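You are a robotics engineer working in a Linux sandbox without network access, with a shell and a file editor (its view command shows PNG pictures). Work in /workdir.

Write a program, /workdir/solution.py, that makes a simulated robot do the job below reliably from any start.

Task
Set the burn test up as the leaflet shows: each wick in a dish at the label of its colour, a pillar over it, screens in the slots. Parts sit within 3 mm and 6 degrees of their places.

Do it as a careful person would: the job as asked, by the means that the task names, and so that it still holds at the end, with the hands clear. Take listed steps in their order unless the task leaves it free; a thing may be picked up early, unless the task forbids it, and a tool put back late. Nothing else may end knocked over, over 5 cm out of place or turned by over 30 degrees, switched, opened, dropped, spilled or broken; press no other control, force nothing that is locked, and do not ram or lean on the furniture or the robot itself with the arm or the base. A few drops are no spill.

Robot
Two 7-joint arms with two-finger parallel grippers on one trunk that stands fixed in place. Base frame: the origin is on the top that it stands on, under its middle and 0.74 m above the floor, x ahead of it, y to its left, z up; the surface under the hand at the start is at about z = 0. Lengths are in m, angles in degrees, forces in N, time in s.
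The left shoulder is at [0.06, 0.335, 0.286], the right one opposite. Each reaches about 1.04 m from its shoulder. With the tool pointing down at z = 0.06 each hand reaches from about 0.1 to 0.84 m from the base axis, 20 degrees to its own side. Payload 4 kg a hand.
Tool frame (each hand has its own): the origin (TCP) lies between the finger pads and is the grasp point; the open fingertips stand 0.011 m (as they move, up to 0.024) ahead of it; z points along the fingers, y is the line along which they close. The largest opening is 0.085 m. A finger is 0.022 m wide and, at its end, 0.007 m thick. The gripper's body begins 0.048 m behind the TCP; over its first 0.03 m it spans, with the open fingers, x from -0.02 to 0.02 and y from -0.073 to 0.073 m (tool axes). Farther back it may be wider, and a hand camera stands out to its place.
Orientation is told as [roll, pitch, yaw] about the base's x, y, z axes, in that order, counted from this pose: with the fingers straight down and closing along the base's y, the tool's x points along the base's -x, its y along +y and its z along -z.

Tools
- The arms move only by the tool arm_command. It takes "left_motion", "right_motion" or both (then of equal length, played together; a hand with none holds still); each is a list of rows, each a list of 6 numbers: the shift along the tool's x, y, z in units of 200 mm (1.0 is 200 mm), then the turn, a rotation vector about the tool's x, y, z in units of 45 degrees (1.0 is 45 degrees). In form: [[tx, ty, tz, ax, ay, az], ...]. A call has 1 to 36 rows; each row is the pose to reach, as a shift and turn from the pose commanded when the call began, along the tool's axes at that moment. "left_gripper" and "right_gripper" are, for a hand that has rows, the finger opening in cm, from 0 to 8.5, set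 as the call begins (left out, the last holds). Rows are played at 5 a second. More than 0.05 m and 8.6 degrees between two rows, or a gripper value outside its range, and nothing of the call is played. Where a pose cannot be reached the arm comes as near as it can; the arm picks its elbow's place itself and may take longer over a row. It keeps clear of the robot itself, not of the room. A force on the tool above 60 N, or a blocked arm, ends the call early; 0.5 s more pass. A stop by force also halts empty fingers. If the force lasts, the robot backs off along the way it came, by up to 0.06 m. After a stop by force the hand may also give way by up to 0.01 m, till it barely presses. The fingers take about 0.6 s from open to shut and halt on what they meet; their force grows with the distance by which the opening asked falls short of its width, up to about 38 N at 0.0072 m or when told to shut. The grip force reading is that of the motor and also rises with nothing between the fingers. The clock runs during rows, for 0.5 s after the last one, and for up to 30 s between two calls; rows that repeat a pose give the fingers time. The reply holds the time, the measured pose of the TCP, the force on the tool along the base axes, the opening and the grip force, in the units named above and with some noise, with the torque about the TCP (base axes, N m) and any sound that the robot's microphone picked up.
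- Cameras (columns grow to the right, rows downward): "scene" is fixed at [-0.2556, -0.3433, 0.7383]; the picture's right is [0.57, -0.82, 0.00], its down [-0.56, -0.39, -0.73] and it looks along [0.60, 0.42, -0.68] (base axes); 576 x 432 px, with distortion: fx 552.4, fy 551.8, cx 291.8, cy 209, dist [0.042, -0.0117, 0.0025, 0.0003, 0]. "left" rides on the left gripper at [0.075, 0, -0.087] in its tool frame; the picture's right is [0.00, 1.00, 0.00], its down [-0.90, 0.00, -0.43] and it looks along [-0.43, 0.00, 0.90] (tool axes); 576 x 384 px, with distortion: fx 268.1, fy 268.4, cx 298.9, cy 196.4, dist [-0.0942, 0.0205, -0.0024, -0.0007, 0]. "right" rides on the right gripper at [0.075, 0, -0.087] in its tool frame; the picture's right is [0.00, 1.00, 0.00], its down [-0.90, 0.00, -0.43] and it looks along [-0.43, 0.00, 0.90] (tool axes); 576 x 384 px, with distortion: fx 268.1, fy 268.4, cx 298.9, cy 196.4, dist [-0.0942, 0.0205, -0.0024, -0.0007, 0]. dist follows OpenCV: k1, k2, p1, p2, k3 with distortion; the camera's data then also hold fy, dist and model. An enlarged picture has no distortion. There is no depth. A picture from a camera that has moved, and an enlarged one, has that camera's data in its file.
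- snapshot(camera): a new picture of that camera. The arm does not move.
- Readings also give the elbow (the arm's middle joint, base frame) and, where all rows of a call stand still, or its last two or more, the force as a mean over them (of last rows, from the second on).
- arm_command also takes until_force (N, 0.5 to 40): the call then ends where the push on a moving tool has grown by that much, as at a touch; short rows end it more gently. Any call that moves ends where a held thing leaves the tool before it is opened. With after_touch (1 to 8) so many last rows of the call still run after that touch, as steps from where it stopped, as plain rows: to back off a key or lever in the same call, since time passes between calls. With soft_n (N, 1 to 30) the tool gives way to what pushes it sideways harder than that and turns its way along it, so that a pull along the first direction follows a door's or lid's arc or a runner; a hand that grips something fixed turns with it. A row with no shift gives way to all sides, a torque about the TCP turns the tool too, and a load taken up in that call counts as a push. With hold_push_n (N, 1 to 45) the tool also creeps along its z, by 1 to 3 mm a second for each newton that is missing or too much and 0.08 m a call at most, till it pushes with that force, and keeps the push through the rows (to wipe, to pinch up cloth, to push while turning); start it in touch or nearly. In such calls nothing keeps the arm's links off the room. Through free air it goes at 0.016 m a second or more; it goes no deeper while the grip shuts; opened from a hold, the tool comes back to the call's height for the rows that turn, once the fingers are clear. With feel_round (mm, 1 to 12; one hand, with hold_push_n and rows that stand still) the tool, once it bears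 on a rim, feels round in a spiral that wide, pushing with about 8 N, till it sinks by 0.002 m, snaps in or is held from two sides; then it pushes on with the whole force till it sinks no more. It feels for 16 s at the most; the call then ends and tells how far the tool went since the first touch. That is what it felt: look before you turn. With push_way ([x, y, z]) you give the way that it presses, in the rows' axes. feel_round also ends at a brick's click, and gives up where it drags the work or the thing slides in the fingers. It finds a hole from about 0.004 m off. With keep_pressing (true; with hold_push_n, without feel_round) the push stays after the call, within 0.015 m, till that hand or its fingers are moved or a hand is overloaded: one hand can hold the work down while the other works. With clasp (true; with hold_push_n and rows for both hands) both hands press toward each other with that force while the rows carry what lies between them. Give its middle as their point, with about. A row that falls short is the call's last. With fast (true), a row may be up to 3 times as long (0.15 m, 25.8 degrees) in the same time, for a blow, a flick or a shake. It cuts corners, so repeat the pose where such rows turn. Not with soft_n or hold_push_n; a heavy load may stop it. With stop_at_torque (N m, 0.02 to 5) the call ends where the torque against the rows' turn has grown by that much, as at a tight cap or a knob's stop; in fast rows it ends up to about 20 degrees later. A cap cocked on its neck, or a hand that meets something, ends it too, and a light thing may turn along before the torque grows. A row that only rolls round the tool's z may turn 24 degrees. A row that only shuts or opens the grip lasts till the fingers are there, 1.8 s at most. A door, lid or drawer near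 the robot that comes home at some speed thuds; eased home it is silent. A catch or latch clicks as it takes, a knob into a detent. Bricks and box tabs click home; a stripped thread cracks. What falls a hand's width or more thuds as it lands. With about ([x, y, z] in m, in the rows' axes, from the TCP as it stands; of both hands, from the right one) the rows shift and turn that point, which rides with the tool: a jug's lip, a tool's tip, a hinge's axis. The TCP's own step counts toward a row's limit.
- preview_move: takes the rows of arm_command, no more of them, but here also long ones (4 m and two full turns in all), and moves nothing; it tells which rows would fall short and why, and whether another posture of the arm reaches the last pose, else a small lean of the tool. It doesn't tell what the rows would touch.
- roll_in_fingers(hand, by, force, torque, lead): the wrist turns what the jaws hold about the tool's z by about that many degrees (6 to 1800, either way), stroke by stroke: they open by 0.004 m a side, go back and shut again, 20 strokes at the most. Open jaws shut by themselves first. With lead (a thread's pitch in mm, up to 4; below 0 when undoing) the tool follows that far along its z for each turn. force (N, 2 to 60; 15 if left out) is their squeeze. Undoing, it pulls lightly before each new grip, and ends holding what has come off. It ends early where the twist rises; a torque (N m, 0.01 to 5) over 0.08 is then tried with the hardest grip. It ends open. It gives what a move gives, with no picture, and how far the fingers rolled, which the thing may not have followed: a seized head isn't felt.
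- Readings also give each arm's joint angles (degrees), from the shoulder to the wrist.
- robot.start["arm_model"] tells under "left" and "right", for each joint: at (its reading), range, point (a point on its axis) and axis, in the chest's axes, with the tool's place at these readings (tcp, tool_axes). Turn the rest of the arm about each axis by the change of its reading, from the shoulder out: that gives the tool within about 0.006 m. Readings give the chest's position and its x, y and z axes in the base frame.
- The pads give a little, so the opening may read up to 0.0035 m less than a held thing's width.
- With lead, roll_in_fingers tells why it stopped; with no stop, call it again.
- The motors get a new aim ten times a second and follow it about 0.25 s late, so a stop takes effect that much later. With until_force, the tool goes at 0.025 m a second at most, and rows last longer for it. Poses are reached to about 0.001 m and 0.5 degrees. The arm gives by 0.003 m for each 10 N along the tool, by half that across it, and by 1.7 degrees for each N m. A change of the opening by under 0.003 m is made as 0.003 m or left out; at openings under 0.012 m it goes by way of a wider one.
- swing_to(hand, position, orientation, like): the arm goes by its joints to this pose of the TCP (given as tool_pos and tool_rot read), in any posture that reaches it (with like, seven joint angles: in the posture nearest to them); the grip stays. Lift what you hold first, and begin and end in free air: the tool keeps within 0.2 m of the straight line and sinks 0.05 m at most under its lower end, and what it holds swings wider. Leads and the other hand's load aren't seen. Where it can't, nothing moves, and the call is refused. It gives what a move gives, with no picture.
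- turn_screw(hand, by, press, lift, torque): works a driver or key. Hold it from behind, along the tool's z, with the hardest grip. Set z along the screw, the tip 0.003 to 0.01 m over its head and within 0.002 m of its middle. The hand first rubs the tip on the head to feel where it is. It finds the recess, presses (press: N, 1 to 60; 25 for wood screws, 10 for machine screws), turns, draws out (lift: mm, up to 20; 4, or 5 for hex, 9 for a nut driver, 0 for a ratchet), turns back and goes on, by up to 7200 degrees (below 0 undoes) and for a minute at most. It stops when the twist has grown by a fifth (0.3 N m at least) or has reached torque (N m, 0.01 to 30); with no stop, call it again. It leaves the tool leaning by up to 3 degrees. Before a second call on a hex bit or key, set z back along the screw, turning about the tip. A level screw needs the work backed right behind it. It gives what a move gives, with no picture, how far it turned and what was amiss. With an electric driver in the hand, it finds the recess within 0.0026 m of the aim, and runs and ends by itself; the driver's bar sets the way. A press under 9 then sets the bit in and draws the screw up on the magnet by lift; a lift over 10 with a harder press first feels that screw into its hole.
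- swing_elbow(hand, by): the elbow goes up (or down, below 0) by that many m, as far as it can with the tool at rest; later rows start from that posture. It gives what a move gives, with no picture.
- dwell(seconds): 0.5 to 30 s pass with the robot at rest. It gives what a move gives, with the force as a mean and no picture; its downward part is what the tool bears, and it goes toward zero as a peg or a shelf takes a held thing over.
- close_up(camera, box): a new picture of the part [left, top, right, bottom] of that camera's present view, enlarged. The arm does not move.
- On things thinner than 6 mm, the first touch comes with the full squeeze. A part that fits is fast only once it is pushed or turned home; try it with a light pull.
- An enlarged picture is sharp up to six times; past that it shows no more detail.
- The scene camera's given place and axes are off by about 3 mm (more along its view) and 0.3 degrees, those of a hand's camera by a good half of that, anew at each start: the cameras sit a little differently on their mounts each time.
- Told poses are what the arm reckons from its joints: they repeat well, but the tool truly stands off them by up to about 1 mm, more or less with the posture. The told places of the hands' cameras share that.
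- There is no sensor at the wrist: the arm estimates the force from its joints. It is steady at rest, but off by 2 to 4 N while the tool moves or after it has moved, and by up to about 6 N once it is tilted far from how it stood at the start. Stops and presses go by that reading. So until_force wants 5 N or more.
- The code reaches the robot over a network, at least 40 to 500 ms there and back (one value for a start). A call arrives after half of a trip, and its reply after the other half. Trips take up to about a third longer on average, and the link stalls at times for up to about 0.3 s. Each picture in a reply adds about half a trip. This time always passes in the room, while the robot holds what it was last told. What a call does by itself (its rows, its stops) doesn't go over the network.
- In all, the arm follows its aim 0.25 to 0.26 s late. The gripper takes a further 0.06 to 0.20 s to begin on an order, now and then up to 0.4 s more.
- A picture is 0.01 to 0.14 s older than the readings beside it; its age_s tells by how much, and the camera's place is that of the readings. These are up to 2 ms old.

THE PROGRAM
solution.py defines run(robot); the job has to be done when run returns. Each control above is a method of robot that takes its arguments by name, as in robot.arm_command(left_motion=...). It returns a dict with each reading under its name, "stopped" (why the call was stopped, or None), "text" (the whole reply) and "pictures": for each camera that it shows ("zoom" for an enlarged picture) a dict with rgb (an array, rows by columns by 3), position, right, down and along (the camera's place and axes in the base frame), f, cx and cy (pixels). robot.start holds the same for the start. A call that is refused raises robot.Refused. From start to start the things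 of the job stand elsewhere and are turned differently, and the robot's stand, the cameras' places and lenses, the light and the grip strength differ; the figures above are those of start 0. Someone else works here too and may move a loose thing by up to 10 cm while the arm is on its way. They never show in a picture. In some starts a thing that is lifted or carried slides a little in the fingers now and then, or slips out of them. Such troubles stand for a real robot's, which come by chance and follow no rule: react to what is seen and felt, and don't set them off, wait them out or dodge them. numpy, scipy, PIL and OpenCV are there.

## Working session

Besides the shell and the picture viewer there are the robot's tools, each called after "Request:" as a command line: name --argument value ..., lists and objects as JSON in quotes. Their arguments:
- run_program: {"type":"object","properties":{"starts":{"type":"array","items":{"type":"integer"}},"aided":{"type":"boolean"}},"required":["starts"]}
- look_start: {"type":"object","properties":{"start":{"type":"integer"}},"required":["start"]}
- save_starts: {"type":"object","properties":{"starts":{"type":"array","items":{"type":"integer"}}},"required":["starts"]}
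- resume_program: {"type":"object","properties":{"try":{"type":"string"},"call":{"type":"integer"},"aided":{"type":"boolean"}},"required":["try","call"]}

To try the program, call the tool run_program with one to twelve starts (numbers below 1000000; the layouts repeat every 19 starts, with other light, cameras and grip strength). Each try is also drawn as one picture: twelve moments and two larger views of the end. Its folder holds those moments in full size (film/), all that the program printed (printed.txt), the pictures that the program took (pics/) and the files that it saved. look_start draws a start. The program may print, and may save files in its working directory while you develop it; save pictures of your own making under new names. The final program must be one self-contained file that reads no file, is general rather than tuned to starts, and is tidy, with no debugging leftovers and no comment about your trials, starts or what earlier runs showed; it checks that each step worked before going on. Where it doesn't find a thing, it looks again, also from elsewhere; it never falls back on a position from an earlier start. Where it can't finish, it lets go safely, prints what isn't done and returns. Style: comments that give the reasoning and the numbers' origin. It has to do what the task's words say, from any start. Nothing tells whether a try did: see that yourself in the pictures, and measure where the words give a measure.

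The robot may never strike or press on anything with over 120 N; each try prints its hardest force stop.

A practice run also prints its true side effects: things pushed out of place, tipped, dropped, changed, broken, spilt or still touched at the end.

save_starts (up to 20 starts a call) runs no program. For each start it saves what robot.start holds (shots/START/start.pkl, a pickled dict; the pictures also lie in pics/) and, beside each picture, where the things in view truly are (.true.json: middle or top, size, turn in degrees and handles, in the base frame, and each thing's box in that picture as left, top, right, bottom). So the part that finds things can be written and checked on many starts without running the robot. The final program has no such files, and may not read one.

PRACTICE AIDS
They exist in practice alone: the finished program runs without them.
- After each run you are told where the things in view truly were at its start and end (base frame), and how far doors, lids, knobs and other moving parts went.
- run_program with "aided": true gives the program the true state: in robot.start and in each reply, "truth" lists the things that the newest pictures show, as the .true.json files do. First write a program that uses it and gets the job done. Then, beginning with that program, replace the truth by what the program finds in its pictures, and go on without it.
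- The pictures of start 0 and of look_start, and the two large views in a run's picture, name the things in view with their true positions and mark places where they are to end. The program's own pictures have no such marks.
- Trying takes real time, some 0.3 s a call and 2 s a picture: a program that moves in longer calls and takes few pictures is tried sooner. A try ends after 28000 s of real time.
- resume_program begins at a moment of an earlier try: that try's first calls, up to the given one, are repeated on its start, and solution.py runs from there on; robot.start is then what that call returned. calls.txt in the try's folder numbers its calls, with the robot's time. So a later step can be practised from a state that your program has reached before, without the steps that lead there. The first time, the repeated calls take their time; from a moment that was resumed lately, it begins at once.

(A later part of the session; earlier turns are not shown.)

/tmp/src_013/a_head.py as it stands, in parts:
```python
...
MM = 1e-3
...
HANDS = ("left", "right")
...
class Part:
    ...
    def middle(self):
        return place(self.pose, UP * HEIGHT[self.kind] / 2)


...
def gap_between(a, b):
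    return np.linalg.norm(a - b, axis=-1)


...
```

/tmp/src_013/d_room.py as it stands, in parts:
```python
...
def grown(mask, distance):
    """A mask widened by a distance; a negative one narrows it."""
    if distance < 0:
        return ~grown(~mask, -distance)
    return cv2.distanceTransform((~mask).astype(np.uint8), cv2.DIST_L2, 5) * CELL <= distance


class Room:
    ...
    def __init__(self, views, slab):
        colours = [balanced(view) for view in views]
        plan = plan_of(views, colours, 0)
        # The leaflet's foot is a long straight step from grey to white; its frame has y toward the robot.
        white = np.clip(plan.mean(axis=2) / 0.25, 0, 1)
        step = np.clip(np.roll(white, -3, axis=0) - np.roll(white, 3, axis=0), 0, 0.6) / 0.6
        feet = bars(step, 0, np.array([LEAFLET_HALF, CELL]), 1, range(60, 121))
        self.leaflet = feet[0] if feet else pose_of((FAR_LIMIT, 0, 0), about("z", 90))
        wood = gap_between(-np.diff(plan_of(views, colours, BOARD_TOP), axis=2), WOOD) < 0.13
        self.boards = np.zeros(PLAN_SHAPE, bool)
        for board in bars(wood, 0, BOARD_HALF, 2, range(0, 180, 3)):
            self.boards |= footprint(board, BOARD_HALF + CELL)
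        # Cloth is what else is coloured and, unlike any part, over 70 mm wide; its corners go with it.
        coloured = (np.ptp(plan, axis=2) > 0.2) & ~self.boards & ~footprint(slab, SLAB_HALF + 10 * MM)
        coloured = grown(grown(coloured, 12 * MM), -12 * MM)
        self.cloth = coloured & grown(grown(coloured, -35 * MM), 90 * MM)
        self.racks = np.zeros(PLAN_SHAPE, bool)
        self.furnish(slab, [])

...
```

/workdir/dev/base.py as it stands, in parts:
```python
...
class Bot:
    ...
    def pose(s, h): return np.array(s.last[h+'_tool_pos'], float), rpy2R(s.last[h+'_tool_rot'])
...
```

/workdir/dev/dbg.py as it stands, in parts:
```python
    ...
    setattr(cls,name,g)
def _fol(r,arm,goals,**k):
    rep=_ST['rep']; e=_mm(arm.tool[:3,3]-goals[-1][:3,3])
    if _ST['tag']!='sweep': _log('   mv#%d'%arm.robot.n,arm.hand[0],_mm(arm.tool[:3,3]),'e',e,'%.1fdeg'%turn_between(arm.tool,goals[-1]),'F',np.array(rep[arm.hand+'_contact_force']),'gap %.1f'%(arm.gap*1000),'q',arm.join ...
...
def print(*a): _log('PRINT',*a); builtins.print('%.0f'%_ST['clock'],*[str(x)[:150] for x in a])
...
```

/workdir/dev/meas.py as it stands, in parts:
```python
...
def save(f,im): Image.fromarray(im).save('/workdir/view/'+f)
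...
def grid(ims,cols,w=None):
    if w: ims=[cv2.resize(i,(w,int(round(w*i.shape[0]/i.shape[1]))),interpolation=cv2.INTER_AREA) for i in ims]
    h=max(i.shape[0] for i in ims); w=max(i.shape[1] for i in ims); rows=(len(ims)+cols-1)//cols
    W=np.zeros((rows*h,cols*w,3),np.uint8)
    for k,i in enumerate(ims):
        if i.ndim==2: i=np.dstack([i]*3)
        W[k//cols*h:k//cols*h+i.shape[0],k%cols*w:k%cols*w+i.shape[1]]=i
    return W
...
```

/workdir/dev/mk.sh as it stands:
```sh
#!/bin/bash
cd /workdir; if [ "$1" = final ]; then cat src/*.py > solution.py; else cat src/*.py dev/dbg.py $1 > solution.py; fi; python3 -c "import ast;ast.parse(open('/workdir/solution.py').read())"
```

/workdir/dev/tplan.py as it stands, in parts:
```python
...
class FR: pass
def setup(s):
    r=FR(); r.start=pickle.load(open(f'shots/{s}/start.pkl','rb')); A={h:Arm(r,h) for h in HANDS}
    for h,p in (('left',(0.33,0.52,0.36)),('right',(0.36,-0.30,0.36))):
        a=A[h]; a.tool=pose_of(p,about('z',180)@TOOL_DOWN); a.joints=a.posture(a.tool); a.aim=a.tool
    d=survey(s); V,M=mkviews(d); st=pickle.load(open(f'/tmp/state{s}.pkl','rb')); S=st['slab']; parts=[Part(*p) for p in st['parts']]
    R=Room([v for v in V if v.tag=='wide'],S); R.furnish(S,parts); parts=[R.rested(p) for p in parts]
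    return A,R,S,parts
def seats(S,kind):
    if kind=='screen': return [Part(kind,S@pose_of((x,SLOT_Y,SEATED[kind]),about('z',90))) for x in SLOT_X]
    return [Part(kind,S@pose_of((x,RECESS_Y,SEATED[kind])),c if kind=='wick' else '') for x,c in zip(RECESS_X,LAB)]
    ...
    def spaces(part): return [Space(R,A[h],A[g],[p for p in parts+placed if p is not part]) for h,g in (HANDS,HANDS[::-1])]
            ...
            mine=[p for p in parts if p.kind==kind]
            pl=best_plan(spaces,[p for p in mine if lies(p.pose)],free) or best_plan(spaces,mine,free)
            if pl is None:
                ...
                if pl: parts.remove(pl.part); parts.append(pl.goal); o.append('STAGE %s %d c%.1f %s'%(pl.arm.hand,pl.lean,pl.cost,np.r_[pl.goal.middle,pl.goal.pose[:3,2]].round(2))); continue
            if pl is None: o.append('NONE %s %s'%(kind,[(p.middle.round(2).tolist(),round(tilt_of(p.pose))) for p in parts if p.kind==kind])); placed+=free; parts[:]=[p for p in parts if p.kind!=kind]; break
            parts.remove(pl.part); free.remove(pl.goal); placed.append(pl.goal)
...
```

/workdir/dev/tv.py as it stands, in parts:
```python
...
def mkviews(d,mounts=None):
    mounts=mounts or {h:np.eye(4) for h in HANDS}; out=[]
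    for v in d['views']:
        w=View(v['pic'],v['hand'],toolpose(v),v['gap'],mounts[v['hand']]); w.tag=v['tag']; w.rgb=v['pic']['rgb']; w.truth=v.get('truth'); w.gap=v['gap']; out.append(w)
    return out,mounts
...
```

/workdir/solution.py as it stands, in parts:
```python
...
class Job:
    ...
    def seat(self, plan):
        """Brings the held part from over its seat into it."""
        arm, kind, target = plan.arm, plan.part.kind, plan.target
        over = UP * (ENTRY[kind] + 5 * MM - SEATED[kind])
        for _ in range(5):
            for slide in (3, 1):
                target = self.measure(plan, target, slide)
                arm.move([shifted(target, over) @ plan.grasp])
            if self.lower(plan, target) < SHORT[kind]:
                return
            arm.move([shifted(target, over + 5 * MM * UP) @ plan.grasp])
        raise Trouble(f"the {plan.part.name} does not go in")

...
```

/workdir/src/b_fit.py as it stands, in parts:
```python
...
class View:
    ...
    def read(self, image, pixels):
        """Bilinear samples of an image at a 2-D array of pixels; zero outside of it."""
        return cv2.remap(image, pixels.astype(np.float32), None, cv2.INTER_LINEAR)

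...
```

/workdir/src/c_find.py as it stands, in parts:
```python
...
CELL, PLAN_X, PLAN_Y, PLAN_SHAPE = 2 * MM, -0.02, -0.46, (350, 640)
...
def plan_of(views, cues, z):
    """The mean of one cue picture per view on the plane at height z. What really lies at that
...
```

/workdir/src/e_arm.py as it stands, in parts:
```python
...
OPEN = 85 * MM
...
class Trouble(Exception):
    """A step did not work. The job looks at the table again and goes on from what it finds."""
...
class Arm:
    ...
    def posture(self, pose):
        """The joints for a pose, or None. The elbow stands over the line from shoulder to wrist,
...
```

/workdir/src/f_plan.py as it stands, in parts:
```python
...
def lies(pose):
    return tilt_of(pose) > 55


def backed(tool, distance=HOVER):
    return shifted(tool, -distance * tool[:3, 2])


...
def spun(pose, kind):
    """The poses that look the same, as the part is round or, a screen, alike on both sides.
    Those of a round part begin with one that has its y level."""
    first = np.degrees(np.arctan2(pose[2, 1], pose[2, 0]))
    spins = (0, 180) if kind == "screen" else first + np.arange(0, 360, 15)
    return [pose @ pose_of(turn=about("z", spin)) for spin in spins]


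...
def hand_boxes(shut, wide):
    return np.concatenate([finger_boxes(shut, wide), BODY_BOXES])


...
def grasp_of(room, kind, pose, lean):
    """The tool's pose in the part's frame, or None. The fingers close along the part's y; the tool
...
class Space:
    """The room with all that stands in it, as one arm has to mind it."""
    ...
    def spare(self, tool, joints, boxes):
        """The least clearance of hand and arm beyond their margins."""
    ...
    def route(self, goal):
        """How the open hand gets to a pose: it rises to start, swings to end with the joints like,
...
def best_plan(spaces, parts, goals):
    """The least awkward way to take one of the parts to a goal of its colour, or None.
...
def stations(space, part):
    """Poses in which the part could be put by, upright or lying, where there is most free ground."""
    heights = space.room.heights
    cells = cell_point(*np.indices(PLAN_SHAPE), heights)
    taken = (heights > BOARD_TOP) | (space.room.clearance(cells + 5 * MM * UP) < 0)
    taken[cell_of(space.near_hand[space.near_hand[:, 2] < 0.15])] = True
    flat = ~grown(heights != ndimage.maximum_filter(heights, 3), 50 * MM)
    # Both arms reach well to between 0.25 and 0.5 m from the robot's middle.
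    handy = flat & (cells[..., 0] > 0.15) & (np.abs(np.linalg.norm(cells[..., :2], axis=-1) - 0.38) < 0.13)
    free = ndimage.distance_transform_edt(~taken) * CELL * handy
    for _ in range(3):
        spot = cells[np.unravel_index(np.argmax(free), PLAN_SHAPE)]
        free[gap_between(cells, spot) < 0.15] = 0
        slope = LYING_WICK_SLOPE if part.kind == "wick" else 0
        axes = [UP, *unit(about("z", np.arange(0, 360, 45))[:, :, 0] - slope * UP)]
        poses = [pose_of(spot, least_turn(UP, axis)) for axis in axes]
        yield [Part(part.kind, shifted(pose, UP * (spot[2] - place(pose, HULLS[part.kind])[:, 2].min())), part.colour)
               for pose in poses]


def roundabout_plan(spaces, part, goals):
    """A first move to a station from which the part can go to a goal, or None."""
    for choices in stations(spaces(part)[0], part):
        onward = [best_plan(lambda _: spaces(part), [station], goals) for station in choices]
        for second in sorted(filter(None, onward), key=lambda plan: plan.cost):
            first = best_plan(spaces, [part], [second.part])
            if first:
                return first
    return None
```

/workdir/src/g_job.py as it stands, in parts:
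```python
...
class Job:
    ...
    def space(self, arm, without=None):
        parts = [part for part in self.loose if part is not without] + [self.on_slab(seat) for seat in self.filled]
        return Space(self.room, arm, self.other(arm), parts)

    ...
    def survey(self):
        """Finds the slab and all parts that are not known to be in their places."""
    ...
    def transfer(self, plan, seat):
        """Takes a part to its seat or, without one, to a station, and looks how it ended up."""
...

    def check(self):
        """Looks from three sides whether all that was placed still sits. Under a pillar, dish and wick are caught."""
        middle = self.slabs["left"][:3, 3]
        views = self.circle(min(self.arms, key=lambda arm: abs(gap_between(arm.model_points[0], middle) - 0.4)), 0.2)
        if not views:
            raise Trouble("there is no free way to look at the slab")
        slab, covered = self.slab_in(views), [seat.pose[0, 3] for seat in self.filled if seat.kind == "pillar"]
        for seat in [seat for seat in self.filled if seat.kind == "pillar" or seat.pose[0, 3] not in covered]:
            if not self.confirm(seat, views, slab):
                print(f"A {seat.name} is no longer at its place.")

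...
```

```bash
cd /workdir; cat > /tmp/v3.py <<'E'
__name__='x'
exec(open('dev/tplan.py').read())
A,R,S,parts=setup(13)
for p in parts: print(p.name,p.middle.round(3),p.pose[:3,2].round(2))
g=[p for p in parts if p.colour=='green'][0]
sp=Space(R,A['left'],A['right'],[p for p in parts if p is not g and p.kind!='dish'])
for lean in range(-170,181,10):
    o=[]
    for src in spun(g.pose,'wick'):
        gr=grasp_of(R,'wick',src,lean)
        if gr is None: continue
        t=src@gr; j=A['left'].posture(t)
        o.append('nopost' if j is None else '%.1f/%.1f'%(1000*sp.spare(t,j,hand_boxes(0,0.018)),1000*sp.spare(backed(t),j,hand_boxes(0.018,OPEN))))
    if o: print(lean,o)
d=survey(13); V,M=mkviews(d); V=[v for v in V if v.tag=='wide']
im=np.clip(plan_of(V,[v.rgb for v in V],0),0,255).astype(np.uint8)
h=np.clip(R.heights/0.05*255,0,255).astype(np.uint8)
save('a.png',grid([im[::-1,::-1],h[::-1,::-1]],1,1000))
E
python3 /tmp/v3.py
```

```text
dish [0.484 0.439 0.016] [0.23 0.01 0.97]
dish [0.349 0.424 0.019] [0. 0. 1.]
dish [0.264 0.425 0.019] [0. 0. 1.]
blue wick [0.469 0.534 0.043] [0. 0. 1.]
red wick [0.186 0.501 0.006] [-0.99 -0.01 -0.14]
green wick [0.338 0.591 0.004] [ 0.02  0.99 -0.12]
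pillar [ 0.147 -0.044  0.026] [0. 0. 1.]
pillar [ 0.26  -0.089  0.035] [0. 0. 1.]
pillar [ 0.318 -0.044  0.035] [0. 0. 1.]
screen [ 0.384 -0.044  0.055] [-0.03  0.    1.  ]
screen [ 0.449 -0.044  0.055] [-0.04 -0.    1.  ]
-100 ['40.9/92.2']
100 ['40.9/92.2']
```

View /workdir/view/a.png

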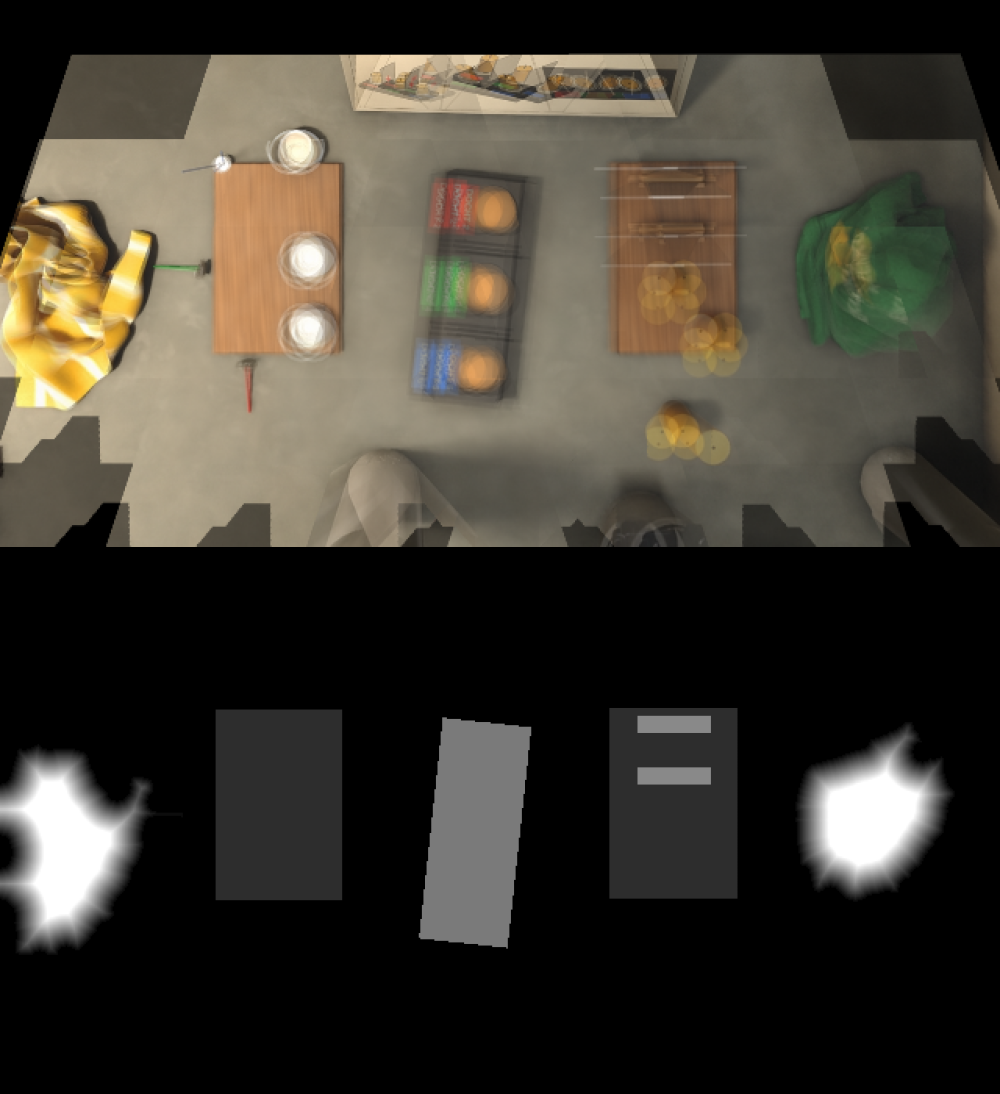

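```bash
cd /workdir; cat > dev/sub.py <<'E'
def sub(f,a,b,n=1):
    f='/workdir/'+f; s=open(f).read(); assert s.count(a)>=1,(f,a); assert n==0 or s.count(a)==n,(f,a,s.count(a)); open(f,'w').write(s.replace(a,b))
def between(f,a,b,new):
    f='/workdir/'+f; s=open(f).read(); i=s.index(a); j=s.index(b,i) if b else len(s); open(f,'w').write(s[:i]+new+s[j:])
E
python3 - <<'E'
exec(open('dev/sub.py').read())
sub('src/d_room.py','''        coloured = grown(grown(coloured, 12 * MM), -12 * MM)
''','''        for distance in np.array([-4, 4 + 12, -12]) * MM:  # drops the stems of wicks, then closes gaps
            coloured = grown(coloured, distance)
''')
E
python3 /tmp/v3.py | tail -12; python3 dev/tplan.py "[13]" | sed 's/\[[^]]*\]\[[^]]*\] | //g'
```

```text
-50 ['-76.9/-32.4']
-40 ['-97.1/-61.6']
40 ['-45.6/-36.5']
50 ['-17.2/-15.7']
60 ['6.4/21.1']
70 ['28.4/56.4']
80 ['38.4/81.2']
90 ['40.4/89.8']
100 ['43.2/92.8']
130 ['25.6/55.2']
140 ['nopost']
150 ['-22.1/7.7']
13 wL< 60 c4.6 h60 | NONE wick [([0.19, 0.5, 0.01], 98)] 13s
```

```bash
cd /workdir; python3 - <<'E'
exec(open('dev/sub.py').read())
between('src/f_plan.py','def roundabout_plan',None,'''def roundabout_plan(spaces, part, goals):
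    """A first move to a station from which the part can go to a goal. Failing that, a lying part
    is turned so that it can next be stood up on free ground. None if neither works."""
    spots = list(stations(spaces(part)[0], part))
    for aims in [goals] + [[choices[0] for choices in spots]] * int(lies(part.pose)):
        for choices in spots:
            onward = [best_plan(lambda _: spaces(part), [station], aims) for station in choices if station not in aims]
            for second in sorted(filter(None, onward), key=lambda plan: plan.cost):
                first = best_plan(spaces, [part], [second.part])
                if first:
                    return first
    return None
''')
sub('dev/tplan.py',"pl=best_plan(spaces,[p for p in mine if lies(p.pose)],free) or best_plan(spaces,mine,free)","mine=[p for p in mine if lies(p.pose)] or mine; pl=best_plan(spaces,mine,free)")
sub('dev/dbg.py',"def _fol(r,arm,goals,**k):","def _fol(r,arm,goals,**k):\n    goals=list(goals)")
E
python3 dev/tplan.py "[13]" | sed 's/\[[^]]*\]\[[^]]*\] | //g'; dev/mk.sh
```

```text
13 wL< 60 c4.6 h60 | NONE wick [([0.47, 0.53, 0.04], 0), ([0.19, 0.5, 0.01], 98)] 27s
```

```bash
cd /workdir; cat > /tmp/v3.py <<'E'
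__name__='x'
exec(open('dev/tplan.py').read())
A,R,S,parts=setup(13)
placed=seats(S,'dish')+[seats(S,'wick')[1]]
parts=[p for p in parts if p.kind!='dish' and p.colour!='green']
g=[p for p in parts if p.colour=='red'][0]
def spaces(part): return [Space(R,A[h],A[k],[p for p in parts+placed if p is not part]) for h,k in (HANDS,HANDS[::-1])]
sp=spaces(g)[0]
for lean in range(-170,181,10):
    o=[]
    for src in spun(g.pose,'wick'):
        gr=grasp_of(R,'wick',src,lean)
        if gr is None: continue
        t=src@gr; j=A['left'].posture(t)
        o.append('nopost' if j is None else '%.1f/%.1f %s'%(1000*sp.spare(t,j,hand_boxes(0,0.018)),1000*sp.spare(backed(t),j,hand_boxes(0.018,OPEN)),j.round()))
    if o: print(lean,o)
spots=list(stations(sp,g))
for ch in spots:
    print(ch[0].middle.round(2))
    for st in ch:
        f=best_plan(spaces,[g],[st]); a=best_plan(lambda _:spaces(g),[st],[seats(S,'wick')[0]]); b=best_plan(lambda _:spaces(g),[st],[c[0] for c in spots])
        print('   ',st.pose[:3,2].round(1),[p and (p.arm.hand,p.lean,round(p.cost,1)) for p in (f,a,b)])
E
python3 /tmp/v3.py
```

```text
-150 ['15.3/40.4 [   8.   68.   49.  113.  -18.   63. -127.]']
-140 ['25.9/55.9 [  -1.   55.   38.  121.  -10.   50. -136.]']
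-130 ['32.9/66.0 [  -1.   49.   42.  128.  -17.   40. -126.]']
-120 ['36.7/82.8 [  -3.   44.   46.  136.  -29.   31. -109.]']
-110 ['nopost']
-100 ['nopost', '33.1/72.5 [ -62.   34.    0.  136.  -12.   25. -105.]', 'nopost']
-90 ['nopost']
-80 ['nopost']
-70 ['nopost']
-60 ['nopost']
-50 ['nopost']
-40 ['nopost']
40 ['nopost']
50 ['nopost']
60 ['nopost']
70 ['nopost']
80 ['nopost']
90 ['nopost']
100 ['nopost', 'nopost', '33.1/72.5 [-62.  34.   0. 136. -12.  25.  75.]']
110 ['nopost']
120 ['36.7/82.8 [-35.  36.   0. 135.  25.  30.  11.]']
130 ['28.1/66.0 [-30.  42.   0. 127.  23.  42.   8.]']
140 ['4.6/41.6 [-27.  49.   0. 119.  22.  53.   7.]']
150 ['-19.5/11.1 [-25.  56.   0. 112.  21.  63.   6.]']
[0.17 0.48 0.03]
    [0. 0. 1.] [None, ('left', 20, np.float64(0.9)), ('left', 20, np.float64(1.0))]
    [ 1.   0.  -0.1] [None, ('left', 50, np.float64(3.6)), ('left', 50, np.float64(3.1))]
    [ 0.7  0.7 -0.1] [None, ('left', 60, np.float64(3.7)), ('left', 50, np.float64(3.3))]
    [ 0.   1.  -0.1] [None, ('left', 60, np.float64(3.5)), ('left', 50, np.float64(3.3))]
    [-0.7  0.7 -0.1] [None, ('left', 50, np.float64(3.8)), ('left', 50, np.float64(3.3))]
    [-1.   0.  -0.1] [('left', 130, np.float64(1.8)), None, None]
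    [-0.7 -0.7 -0.1] [('left', 130, np.float64(1.6)), None, None]
    [-0.  -1.  -0.1] [('left', 130, np.float64(1.7)), None, None]
    [ 0.7 -0.7 -0.1] [None, ('left', 50, np.float64(3.6)), ('right', 50, np.float64(2.6))]
[ 0.15 -0.2   0.03]
    [0. 0. 1.] [None, ('left', 0, np.float64(0.1)), ('left', 0, np.float64(0.0))]
    [ 1.   0.  -0.1] [('left', 100, np.float64(1.1)), None, None]
    [ 0.7  0.7 -0.1] [('left', 100, np.float64(1.0)), None, None]
    [ 0.   1.  -0.1] [('left', 100, np.float64(0.9)), None, None]
    [-0.7  0.7 -0.1] [('left', 100, np.float64(1.0)), None, None]
    [-1.   0.  -0.1] [('left', 100, np.float64(1.0)), None, None]
    [-0.7 -0.7 -0.1] [('left', 120, np.float64(1.3)), None, None]
    [-0.  -1.  -0.1] [None, None, None]
    [ 0.7 -0.7 -0.1] [('left', -100, np.float64(1.3)), None, None]
[ 0.48 -0.18  0.03]
    [0. 0. 1.] [None, ('left', 0, np.float64(0.1)), ('left', 0, np.float64(0.1))]
    [ 1.   0.  -0.1] [('left', -100, np.float64(1.3)), None, None]
    [ 0.7  0.7 -0.1] [None, None, None]
    [ 0.   1.  -0.1] [('left', 100, np.float64(1.0)), None, None]
    [-0.7  0.7 -0.1] [('left', 100, np.float64(0.9)), None, None]
    [-1.   0.  -0.1] [None, ('left', 50, np.float64(6.5)), ('left', 50, np.float64(6.1))]
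    [-0.7 -0.7 -0.1] [('left', 120, np.float64(1.3)), None, None]
    [-0.  -1.  -0.1] [('left', -120, np.float64(1.9)), None, None]
    [ 0.7 -0.7 -0.1] [('left', -120, np.float64(1.9)), None, None]
```

```bash
cd /workdir; python3 - <<'E'
exec(open('dev/sub.py').read())
between('src/f_plan.py','def roundabout_plan',None,'''def roundabout_plan(spaces, part, goals):
    """A first move to a station from which the part can go to a goal, at once or else by way of a
    second station; or None."""
    around = spaces(part)
    spots = list(stations(around[0], part))
    for _ in range(2):
        handy = []
        for choices in spots:
            onward = [best_plan(lambda _: around, [station], goals) for station in choices if station not in goals]
            for second in sorted(filter(None, onward), key=lambda plan: plan.cost):
                first = best_plan(spaces, [part], [second.part])
                if first:
                    return first
                handy.append(second.part)
        if not handy:
            break
        goals = handy
    return None
''')
sub('src/f_plan.py','''    for _ in range(3):
        spot = cells[np.unravel_index(np.argmax(free), PLAN_SHAPE)]
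        free[gap_between(cells, spot) < 0.15] = 0
''','''    for _ in range(5):
        spot = cells[np.unravel_index(np.argmax(free), PLAN_SHAPE)]
        if free.max() < 50 * MM:
            return
        free[gap_between(cells, spot) < 0.12] = 0
''')
E
(timeout 550 python3 dev/tplan.py "[0,1,2,3,4,6,10]" > /tmp/p1.txt 2>&1 &  timeout 550 python3 dev/tplan.py "range(12,19)" > /tmp/p2.txt 2>&1; wait); cat /tmp/p1.txt /tmp/p2.txt | sed 's/\[[^]]*\]\[[^]]*\] | //g' | cut -c1-330; dev/mk.sh
```

```text
0 STAGE left 100 c0.6 [ 0.28  0.02  0.01  0.7   0.7  -0.13] | wL< 60 c3.2 h60 | pL< -60 c4.5 h105 8s
1 STAGE left 90 c1.2 [ 0.15 -0.18  0.01  0.    0.99 -0.13] | wL< 60 c4.8 h130 | pL< 40 c4.3 h105 19s
2 STAGE right -120 c1.1 [ 0.2   0.26  0.01  0.7   0.7  -0.13] | wL< 50 c3.5 h60 11s
3 STAGE left 110 c1.2 [ 0.38  0.24  0.01 -0.99  0.   -0.13] | wL> 60 c3.1 h60 10s
4 d< 40 c2.3 h45 | wL< 60 c3.5 h130 5s
6 STAGE left -90 c0.9 [ 0.3   0.43  0.01  0.99  0.   -0.13] | wL< 60 c3.6 h60 9s
10 wL< 60 c3.5 h80 | NONE wick [([0.2, 0.51, 0.04], 0), ([0.11, 0.48, 0.01], 97)] 40s
12 STAGE right -130 c1.7 [ 0.14  0.46  0.01 -0.7   0.7  -0.13] | wL< 50 c3.9 h60 10s
13 wL< 60 c4.6 h60 | STAGE left 120 c1.3 [ 0.13 -0.23  0.01 -0.7  -0.7  -0.13] | STAGE right 130 c1.7 [ 0.44 -0.18  0.01 -0.99  0.   -0.13] | wL< 50 c6.5 h130 44s
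14 pL< 60 c7.3 h105 4s
15 wL< 60 c3.7 h80 | pL< 60 c4.7 h105 6s
16 pL< 60 c4.6 h105 4s
17 STAGE left 110 c1.4 [ 0.25  0.41  0.03 -0.   -1.    0.  ] | pL> 50 c4.0 h105 20s
18 STAGE left 110 c1.1 [ 0.37  0.04  0.01 -0.7   0.7  -0.13] | wL> 60 c3.3 h60 | pL> 60 c5.0 h105 13s
```

```bash
cd /workdir; cat > /tmp/v3.py <<'E'
__name__='x'
exec(open('dev/tplan.py').read())
A,R,S,parts=setup(10)
for p in parts: print(p.name,p.middle.round(3),p.pose[:3,2].round(2))
g=[p for p in parts if p.kind=='wick' and p.middle[0]<0.13][0]
o=[p for p in parts if p.kind=='wick' and lies(p.pose) and p is not g][0]
placed=seats(S,'dish')+[s for s in seats(S,'wick') if s.colour==o.colour]
parts=[p for p in parts if p.kind!='dish' and p is not o]
def spaces(part): return [Space(R,A[h],A[k],[p for p in parts+placed if p is not part]) for h,k in (HANDS,HANDS[::-1])]
sp=spaces(g)[0]
for lean in range(-170,181,10):
    o=[]
    for src in spun(g.pose,'wick'):
        gr=grasp_of(R,'wick',src,lean)
        if gr is None: continue
        t=src@gr; j=A['left'].posture(t)
        if j is not None: o.append('%.1f/%.1f %s %s'%(1000*sp.spare(t,j,hand_boxes(0,0.018)),1000*sp.spare(backed(t),j,hand_boxes(0.018,OPEN)),j.round(),sp.route(backed(t)) is not None))
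    if o: print(lean,o)
spots=list(stations(sp,g))
for ch in spots:
    print(ch[0].middle.round(2))
    for st in ch:
        f=best_plan(spaces,[g],[st]); a=best_plan(lambda _:spaces(g),[st],seats(S,'wick'))
        if f or a: print('   ',st.pose[:3,2].round(1),[p and (p.arm.hand,p.lean,round(float(p.cost),1)) for p in (f,a)])
print({h:A[h].robot.start['arm_model'][h]['range'] for h in ['left']})
E
python3 /tmp/v3.py
```

```text
dish [0.374 0.404 0.019] [0. 0. 1.]
dish [0.156 0.375 0.019] [0. 0. 1.]
dish [0.266 0.417 0.019] [0. 0. 1.]
green wick [0.198 0.505 0.043] [0. 0. 1.]
red wick [0.111 0.483 0.006] [-0.98  0.13 -0.13]
blue wick [0.359 0.549 0.007] [ 0.13  0.99 -0.11]
pillar [ 0.218 -0.095  0.035] [0. 0. 1.]
pillar [ 0.073 -0.098  0.026] [0. 0. 1.]
pillar [ 0.16  -0.14   0.035] [0. 0. 1.]
screen [ 0.283 -0.095  0.056] [-0.03 -0.    1.  ]
screen [ 0.348 -0.095  0.056] [-0.03 -0.    1.  ]
-150 ['-7.4/-4.3 [  13.   68.   49.  130.  -21.   45. -120.] False']
-140 ['-4.2/-1.2 [   2.   54.   38.  137.   -9.   32. -131.] True']
-40 ['-22.8/4.2 [-140.   60.   -0.  134.  -39.   46.   10.] True']
40 ['14.3/32.2 [-106.   72.   45.  135.  -57.   81. -137.] False']
140 ['-4.2/-1.2 [-25.  48.   0. 136.  35.  39.  -3.] True']
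150 ['-20.5/-4.3 [-22.  55.   1. 129.  30.  49.  -2.] False']
[ 0.44 -0.26  0.03]
    [0. 0. 1.] [None, ('right', 0, 0.1)]
    [ 0.   1.  -0.1] [None, ('left', 60, 6.0)]
[0.31 0.41 0.04]
    [0. 0. 1.] [None, ('left', 20, 0.8)]
    [ 0.7  0.7 -0.1] [None, ('left', 60, 3.6)]
    [ 0.   1.  -0.1] [None, ('left', 50, 3.5)]
    [-0.7 -0.7 -0.1] [None, ('right', 60, 3.3)]
    [-0.  -1.  -0.1] [None, ('right', 60, 3.1)]
    [ 0.7 -0.7 -0.1] [None, ('right', 60, 3.0)]
[0.15 0.31 0.03]
    [0. 0. 1.] [None, ('right', 20, 0.7)]
    [ 1.   0.  -0.1] [None, ('left', 60, 3.8)]
    [ 0.7  0.7 -0.1] [None, ('left', 60, 3.9)]
    [-0.  -1.  -0.1] [None, ('right', 60, 4.5)]
    [ 0.7 -0.7 -0.1] [None, ('right', 60, 3.0)]
[0.34 0.05 0.03]
    [0. 0. 1.] [None, ('right', 0, 0.0)]
    [ 0.7  0.7 -0.1] [None, ('left', 60, 5.3)]
[ 0.49 -0.15  0.03]
    [0. 0. 1.] [None, ('right', 10, 0.3)]
{'left': [[-175.0, 175.0], [-126.0, 126.0], [-175.0, 175.0], [2.0, 145.0], [-175.0, 175.0], [-117.0, 117.0], [-175.0, 175.0]]}
```

```bash
cd /workdir; python3 - <<'E'
exec(open('dev/sub.py').read())
sub('src/f_plan.py','''    around = spaces(part)
    spots =''','''    if not best_plan(spaces, [part], [part]):
        return None  # it can't even be lifted
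    around = spaces(part)
    spots =''')
open('src/f_plan.py','a').write('''

def next_plan(spaces, parts, goals):
    """A lying part needs more room at its place, so it goes before its neighbours if it can."""
    for lying in (True, False):
        group = [part for part in parts if lies(part.pose) == lying]
        detours = (roundabout_plan(spaces, part, goals) for part in group)
        plan = best_plan(spaces, group, goals) or next(filter(None, detours), None)
        if plan:
            return plan
    return None
''')
between('src/g_job.py','''
        def spaces(part):''','    def check(','''        plan = next_plan(lambda part: [self.space(arm, part) for arm in self.arms], parts, list(seats))
        if not plan:
            raise Trouble(f"there is no free way to move a {kind}")
        self.transfer(plan, seats.get(plan.goal))

''')
between('dev/tplan.py',"            mine=[p for p in mine","            if pl is None: o.append","""            pl=next_plan(spaces,mine,free)
            if pl and pl.goal not in free: parts.remove(pl.part); parts.append(pl.goal); o.append('STAGE %s %d c%.1f %s'%(pl.arm.hand,pl.lean,pl.cost,np.r_[pl.goal.middle,pl.goal.pose[:3,2]].round(2))); continue
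""")
E
python3 dev/tplan.py "[10]" | sed 's/\[[^]]*\]\[[^]]*\] | //g'; dev/mk.sh
```

```text
10 wL< 60 c3.5 h80 | STAGE left -150 c4.5 [ 0.19  0.44  0.01 -0.7   0.7  -0.13] | wL< 40 c4.3 h60 10s
```

Request:
run_program --starts '[5,0,7,18]' --aided true

```text
start 5: the program ran to its end; ended at 856 s after 377 calls; force stops 0; side effects: none; picture: runs/014_start5/film.png
truly, at the start (base frame, m): burn test slab middle [0.309, 0.172, 0.012], turned -170.0 degrees; drip dish middle [0.224, 0.339, 0.019], turned 157.0 degrees; red test wick middle [0.237, 0.417, 0.043], turned -118.0 degrees; test pillar middle [0.24, -0.127, 0.035], turned -89.0 degrees; drip dish middle [0.367, 0.302, 0.019], turned 74.0 degrees; green test wick middle [0.4, 0.41, 0.043], turned -35.0 degrees; test pillar middle [0.275, -0.229, 0.035], turned -56.0 degrees; drip dish middle [0.449, 0.301, 0.019], turned -177.0 degrees; blue test wick middle [0.463, 0.386, 0.043], turned 16.0 degrees; test pillar middle [0.299, -0.17, 0.035], turned -89.0 degrees; draught screen middle [0.364, -0.169, 0.057], turned -89.0 degrees; draught screen middle [0.429, -0.167, 0.057], turned -89.0 degrees; green t-shirt middle [0.344, -0.393, 0.036], its own corners (two of the hem, then the upper outer ends) [[0.264, -0.39, 0.003], [0.339, -0.371, 0.002], [0.362, -0.493, 0.001], [0.284, -0.322, 0.003]], the middle of its top edge [0.437, -0.447, 0.002], 18% lying open; burn test leaflet middle [0.631, 0.065, 0.133], turned -90.0 degrees; screen board middle [0.331, -0.17, 0.014], turned -89.0 degrees; dish board middle [0.343, 0.364, 0.005], turned -95.0 degrees
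truly, at the end (base frame, m): burn test slab middle [0.309, 0.172, 0.012], turned -170.0 degrees; drip dish middle [0.211, 0.148, 0.025], turned -164.0 degrees; red test wick middle [0.41, 0.181, 0.053], turned -174.0 degrees; test pillar middle [0.41, 0.181, 0.048], turned -34.0 degrees; drip dish middle [0.311, 0.165, 0.025], turned 85.0 degrees; green test wick middle [0.311, 0.164, 0.053], turned -86.0 degrees; test pillar middle [0.273, -0.23, 0.035], turned -56.0 degrees; drip dish middle [0.409, 0.181, 0.025], turned 162.0 degrees; blue test wick middle [0.182, 0.168, 0.041], turned -88.0 degrees; test pillar middle [0.311, 0.164, 0.048], turned 26.0 degrees; draught screen middle [0.364, -0.169, 0.057], turned -89.0 degrees; draught screen middle [0.429, -0.167, 0.057], turned -89.0 degrees; green t-shirt middle [0.344, -0.393, 0.036], its own corners (two of the hem, then the upper outer ends) [[0.264, -0.39, 0.003], [0.339, -0.371, 0.002], [0.362, -0.493, 0.001], [0.284, -0.322, 0.003]], the middle of its top edge [0.437, -0.447, 0.002], 18% lying open; dish board middle [0.343, 0.364, 0.005], turned -95.0 degrees; screen board middle [0.331, -0.17, 0.014], turned -89.0 degrees; burn test leaflet middle [0.631, 0.065, 0.133], turned -90.0 degrees
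533 Trouble: the pillar does not go in
598 A blue wick is no longer at its place.
598 Trouble: a blue wick is not in sight
678 Trouble: a blue wick is not in sight
756 Trouble: a blue wick is not in sight
838 Trouble: a blue wick is not in sight
856 Not done: blue wick, pillar, screen, screen

start 0: the program ran to its end; ended at 887 s after 409 calls; force stops 0; side effects: none; picture: runs/014_start0/film.png
truly, at the start (base frame, m): burn test slab middle [0.328, 0.17, 0.012], turned 177.0 degrees; drip dish middle [0.231, 0.321, 0.018], turned 84.0 degrees; red test wick middle [0.258, 0.494, 0.034], turned -123.0 degrees; test pillar middle [0.167, -0.122, 0.026], turned 101.0 degrees; drip dish middle [0.358, 0.323, 0.019], turned -77.0 degrees; green test wick middle [0.283, 0.426, 0.043], turned 118.0 degrees; test pillar middle [0.179, -0.195, 0.019], turned 84.0 degrees; drip dish middle [0.458, 0.316, 0.019], turned 89.0 degrees; blue test wick middle [0.378, 0.495, 0.008], turned 17.0 degrees; test pillar middle [0.318, -0.145, 0.035], turned -90.0 degrees; draught screen middle [0.384, -0.145, 0.057], turned -90.0 degrees; draught screen middle [0.449, -0.145, 0.057], turned -90.0 degrees; burn test leaflet middle [0.62, 0.099, 0.133], turned -92.0 degrees; screen board middle [0.35, -0.145, 0.014], turned -90.0 degrees; dish board middle [0.349, 0.362, 0.005], turned -77.0 degrees; green t-shirt middle [0.344, -0.393, 0.036], its own corners (two of the hem, then the upper outer ends) [[0.264, -0.39, 0.003], [0.34, -0.371, 0.002], [0.362, -0.493, 0.001], [0.285, -0.322, 0.003]], the middle of its top edge [0.438, -0.446, 0.002], 18% lying open
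truly, at the end (base frame, m): burn test slab middle [0.328, 0.17, 0.012], turned 177.0 degrees; drip dish middle [0.227, 0.168, 0.025], turned 157.0 degrees; red test wick middle [0.428, 0.158, 0.053], turned -172.0 degrees; test pillar middle [0.429, 0.158, 0.048], turned 158.0 degrees; drip dish middle [0.328, 0.162, 0.025], turned -80.0 degrees; green test wick middle [0.328, 0.162, 0.053], turned 55.0 degrees; test pillar middle [0.328, 0.162, 0.048], turned -38.0 degrees; drip dish middle [0.428, 0.157, 0.025], turned 72.0 degrees; blue test wick middle [0.204, 0.194, 0.041], turned -19.0 degrees; test pillar middle [0.319, -0.145, 0.035], turned -91.0 degrees; draught screen middle [0.384, -0.145, 0.057], turned -90.0 degrees; draught screen middle [0.449, -0.145, 0.057], turned -90.0 degrees; green t-shirt middle [0.344, -0.393, 0.036], its own corners (two of the hem, then the upper outer ends) [[0.264, -0.39, 0.003], [0.34, -0.371, 0.002], [0.362, -0.493, 0.001], [0.285, -0.322, 0.003]], the middle of its top edge [0.438, -0.446, 0.002], 18% lying open; dish board middle [0.349, 0.362, 0.005], turned -77.0 degrees; burn test leaflet middle [0.62, 0.099, 0.133], turned -92.0 degrees; screen board middle [0.35, -0.145, 0.014], turned -90.0 degrees
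570 Trouble: the pillar does not go in
630 A blue wick is no longer at its place.
630 Trouble: a blue wick is not in sight
704 Trouble: a blue wick is not in sight
810 Trouble: the left arm was stopped: stopped in row 10 (left hand): the force on the tool changed by as much as was asked; the commanded pose now lies o
869 Trouble: a blue wick is not in sight
887 Not done: blue wick, pillar, screen, screen

start 7: the program ran to its end; ended at 532 s after 291 calls; force stops 0; side effects: none; picture: runs/014_start7/film.png
truly, at the start (base frame, m): burn test slab middle [0.347, 0.213, 0.012], turned 18.0 degrees; drip dish middle [0.265, 0.425, 0.019], turned -90.0 degrees; red test wick middle [0.269, 0.485, 0.043], turned -139.0 degrees; test pillar middle [0.148, -0.015, 0.026], turned 126.0 degrees; drip dish middle [0.351, 0.435, 0.019], turned 22.0 degrees; green test wick middle [0.317, 0.543, 0.043], turned 145.0 degrees; test pillar middle [0.26, -0.09, 0.035], turned -90.0 degrees; drip dish middle [0.445, 0.404, 0.019], turned 25.0 degrees; blue test wick middle [0.467, 0.52, 0.043], turned 124.0 degrees; test pillar middle [0.318, -0.045, 0.035], turned -90.0 degrees; draught screen middle [0.384, -0.045, 0.057], turned -90.0 degrees; draught screen middle [0.449, -0.045, 0.057], turned -90.0 degrees; burn test leaflet middle [0.63, 0.25, 0.133], turned -89.0 degrees; screen board middle [0.35, -0.045, 0.014], turned -90.0 degrees; green t-shirt middle [0.344, -0.293, 0.036], its own corners (two of the hem, then the upper outer ends) [[0.264, -0.29, 0.003], [0.339, -0.271, 0.002], [0.362, -0.393, 0.001], [0.285, -0.222, 0.003]], the middle of its top edge [0.438, -0.346, 0.002], 18% lying open; dish board middle [0.35, 0.465, 0.005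], turned -90.0 degrees
truly, at the end (base frame, m): burn test slab middle [0.347, 0.213, 0.012], turned 18.0 degrees; drip dish middle [0.25, 0.19, 0.025], turned -41.0 degrees; red test wick middle [0.25, 0.19, 0.053], turned 161.0 degrees; test pillar middle [0.249, 0.19, 0.048], turned 159.0 degrees; drip dish middle [0.345, 0.221, 0.025], turned -20.0 degrees; green test wick middle [0.345, 0.221, 0.053], turned 76.0 degrees; test pillar middle [0.345, 0.221, 0.048], turned -57.0 degrees; drip dish middle [0.44, 0.252, 0.025], turned -2.0 degrees; blue test wick middle [0.44, 0.252, 0.053], turned 84.0 degrees; test pillar middle [0.441, 0.252, 0.048], turned -71.0 degrees; draught screen middle [0.298, 0.202, 0.057], turned -72.0 degrees; draught screen middle [0.394, 0.232, 0.057], turned -72.0 degrees; green t-shirt middle [0.344, -0.293, 0.036], its own corners (two of the hem, then the upper outer ends) [[0.264, -0.29, 0.003], [0.339, -0.271, 0.002], [0.362, -0.393, 0.001], [0.285, -0.222, 0.003]], the middle of its top edge [0.438, -0.346, 0.002], 18% lying open; burn test leaflet middle [0.63, 0.25, 0.133], turned -89.0 degrees; dish board middle [0.35, 0.465, 0.005], turned -90.0 degrees; screen board middle [0.349, -0.045, 0.014], turned -90.0 degrees
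531 The burn test is set up.

start 18: the program ran to its end; ended at 699 s after 352 calls; force stops 0; side effects: none; picture: runs/014_start18/film.png
truly, at the start (base frame, m): burn test slab middle [0.236, 0.119, 0.012], turned -125.0 degrees; drip dish middle [0.219, 0.33, 0.016], turned -2.0 degrees; red test wick middle [0.275, 0.392, 0.043], turned -104.0 degrees; test pillar middle [0.256, -0.12, 0.035], turned -88.0 degrees; drip dish middle [0.35, 0.325, 0.019], turned -90.0 degrees; green test wick middle [0.416, 0.419, 0.043], turned -1.0 degrees; test pillar middle [0.177, -0.222, 0.019], turned -88.0 degrees; drip dish middle [0.435, 0.325, 0.019], turned -90.0 degrees; blue test wick middle [0.513, 0.443, 0.005], turned -87.0 degrees; test pillar middle [0.291, -0.183, 0.035], turned -120.0 degrees; draught screen middle [0.381, -0.159, 0.057], turned -88.0 degrees; draught screen middle [0.446, -0.156, 0.057], turned -88.0 degrees; burn test leaflet middle [0.606, 0.155, 0.133], turned -86.0 degrees; green t-shirt middle [0.344, -0.393, 0.036], its own corners (two of the hem, then the upper outer ends) [[0.264, -0.39, 0.003], [0.34, -0.371, 0.002], [0.362, -0.493, 0.001], [0.285, -0.322, 0.003]], the middle of its top edge [0.438, -0.446, 0.002], 18% lying open; dish board middle [0.35, 0.365, 0.005], turned -90.0 degrees; screen board middle [0.347, -0.161, 0.014], turned -88.0 degrees
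truly, at the end (base frame, m): burn test slab middle [0.236, 0.119, 0.012], turned -125.0 degrees; drip dish middle [0.243, 0.114, 0.025], turned 68.0 degrees; red test wick middle [0.3, 0.196, 0.053], turned -147.0 degrees; test pillar middle [0.186, 0.032, 0.048], turned -87.0 degrees; drip dish middle [0.3, 0.196, 0.025], turned -79.0 degrees; green test wick middle [0.243, 0.114, 0.053], turned -70.0 degrees; test pillar middle [0.243, 0.114, 0.048], turned -80.0 degrees; drip dish middle [0.186, 0.032, 0.025], turned -110.0 degrees; blue test wick middle [0.186, 0.032, 0.053], turned 44.0 degrees; test pillar middle [0.301, 0.196, 0.048], turned 10.0 degrees; draught screen middle [0.268, 0.159, 0.057], turned -35.0 degrees; draught screen middle [0.211, 0.075, 0.057], turned -35.0 degrees; green t-shirt middle [0.344, -0.393, 0.036], its own corners (two of the hem, then the upper outer ends) [[0.264, -0.39, 0.003], [0.34, -0.371, 0.002], [0.362, -0.493, 0.001], [0.285, -0.322, 0.003]], the middle of its top edge [0.438, -0.446, 0.002], 18% lying open; screen board middle [0.347, -0.161, 0.014], turned -88.0 degrees; dish board middle [0.35, 0.365, 0.005], turned -90.0 degrees; burn test leaflet middle [0.606, 0.155, 0.133], turned -86.0 degrees
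699 The burn test is set up.
```

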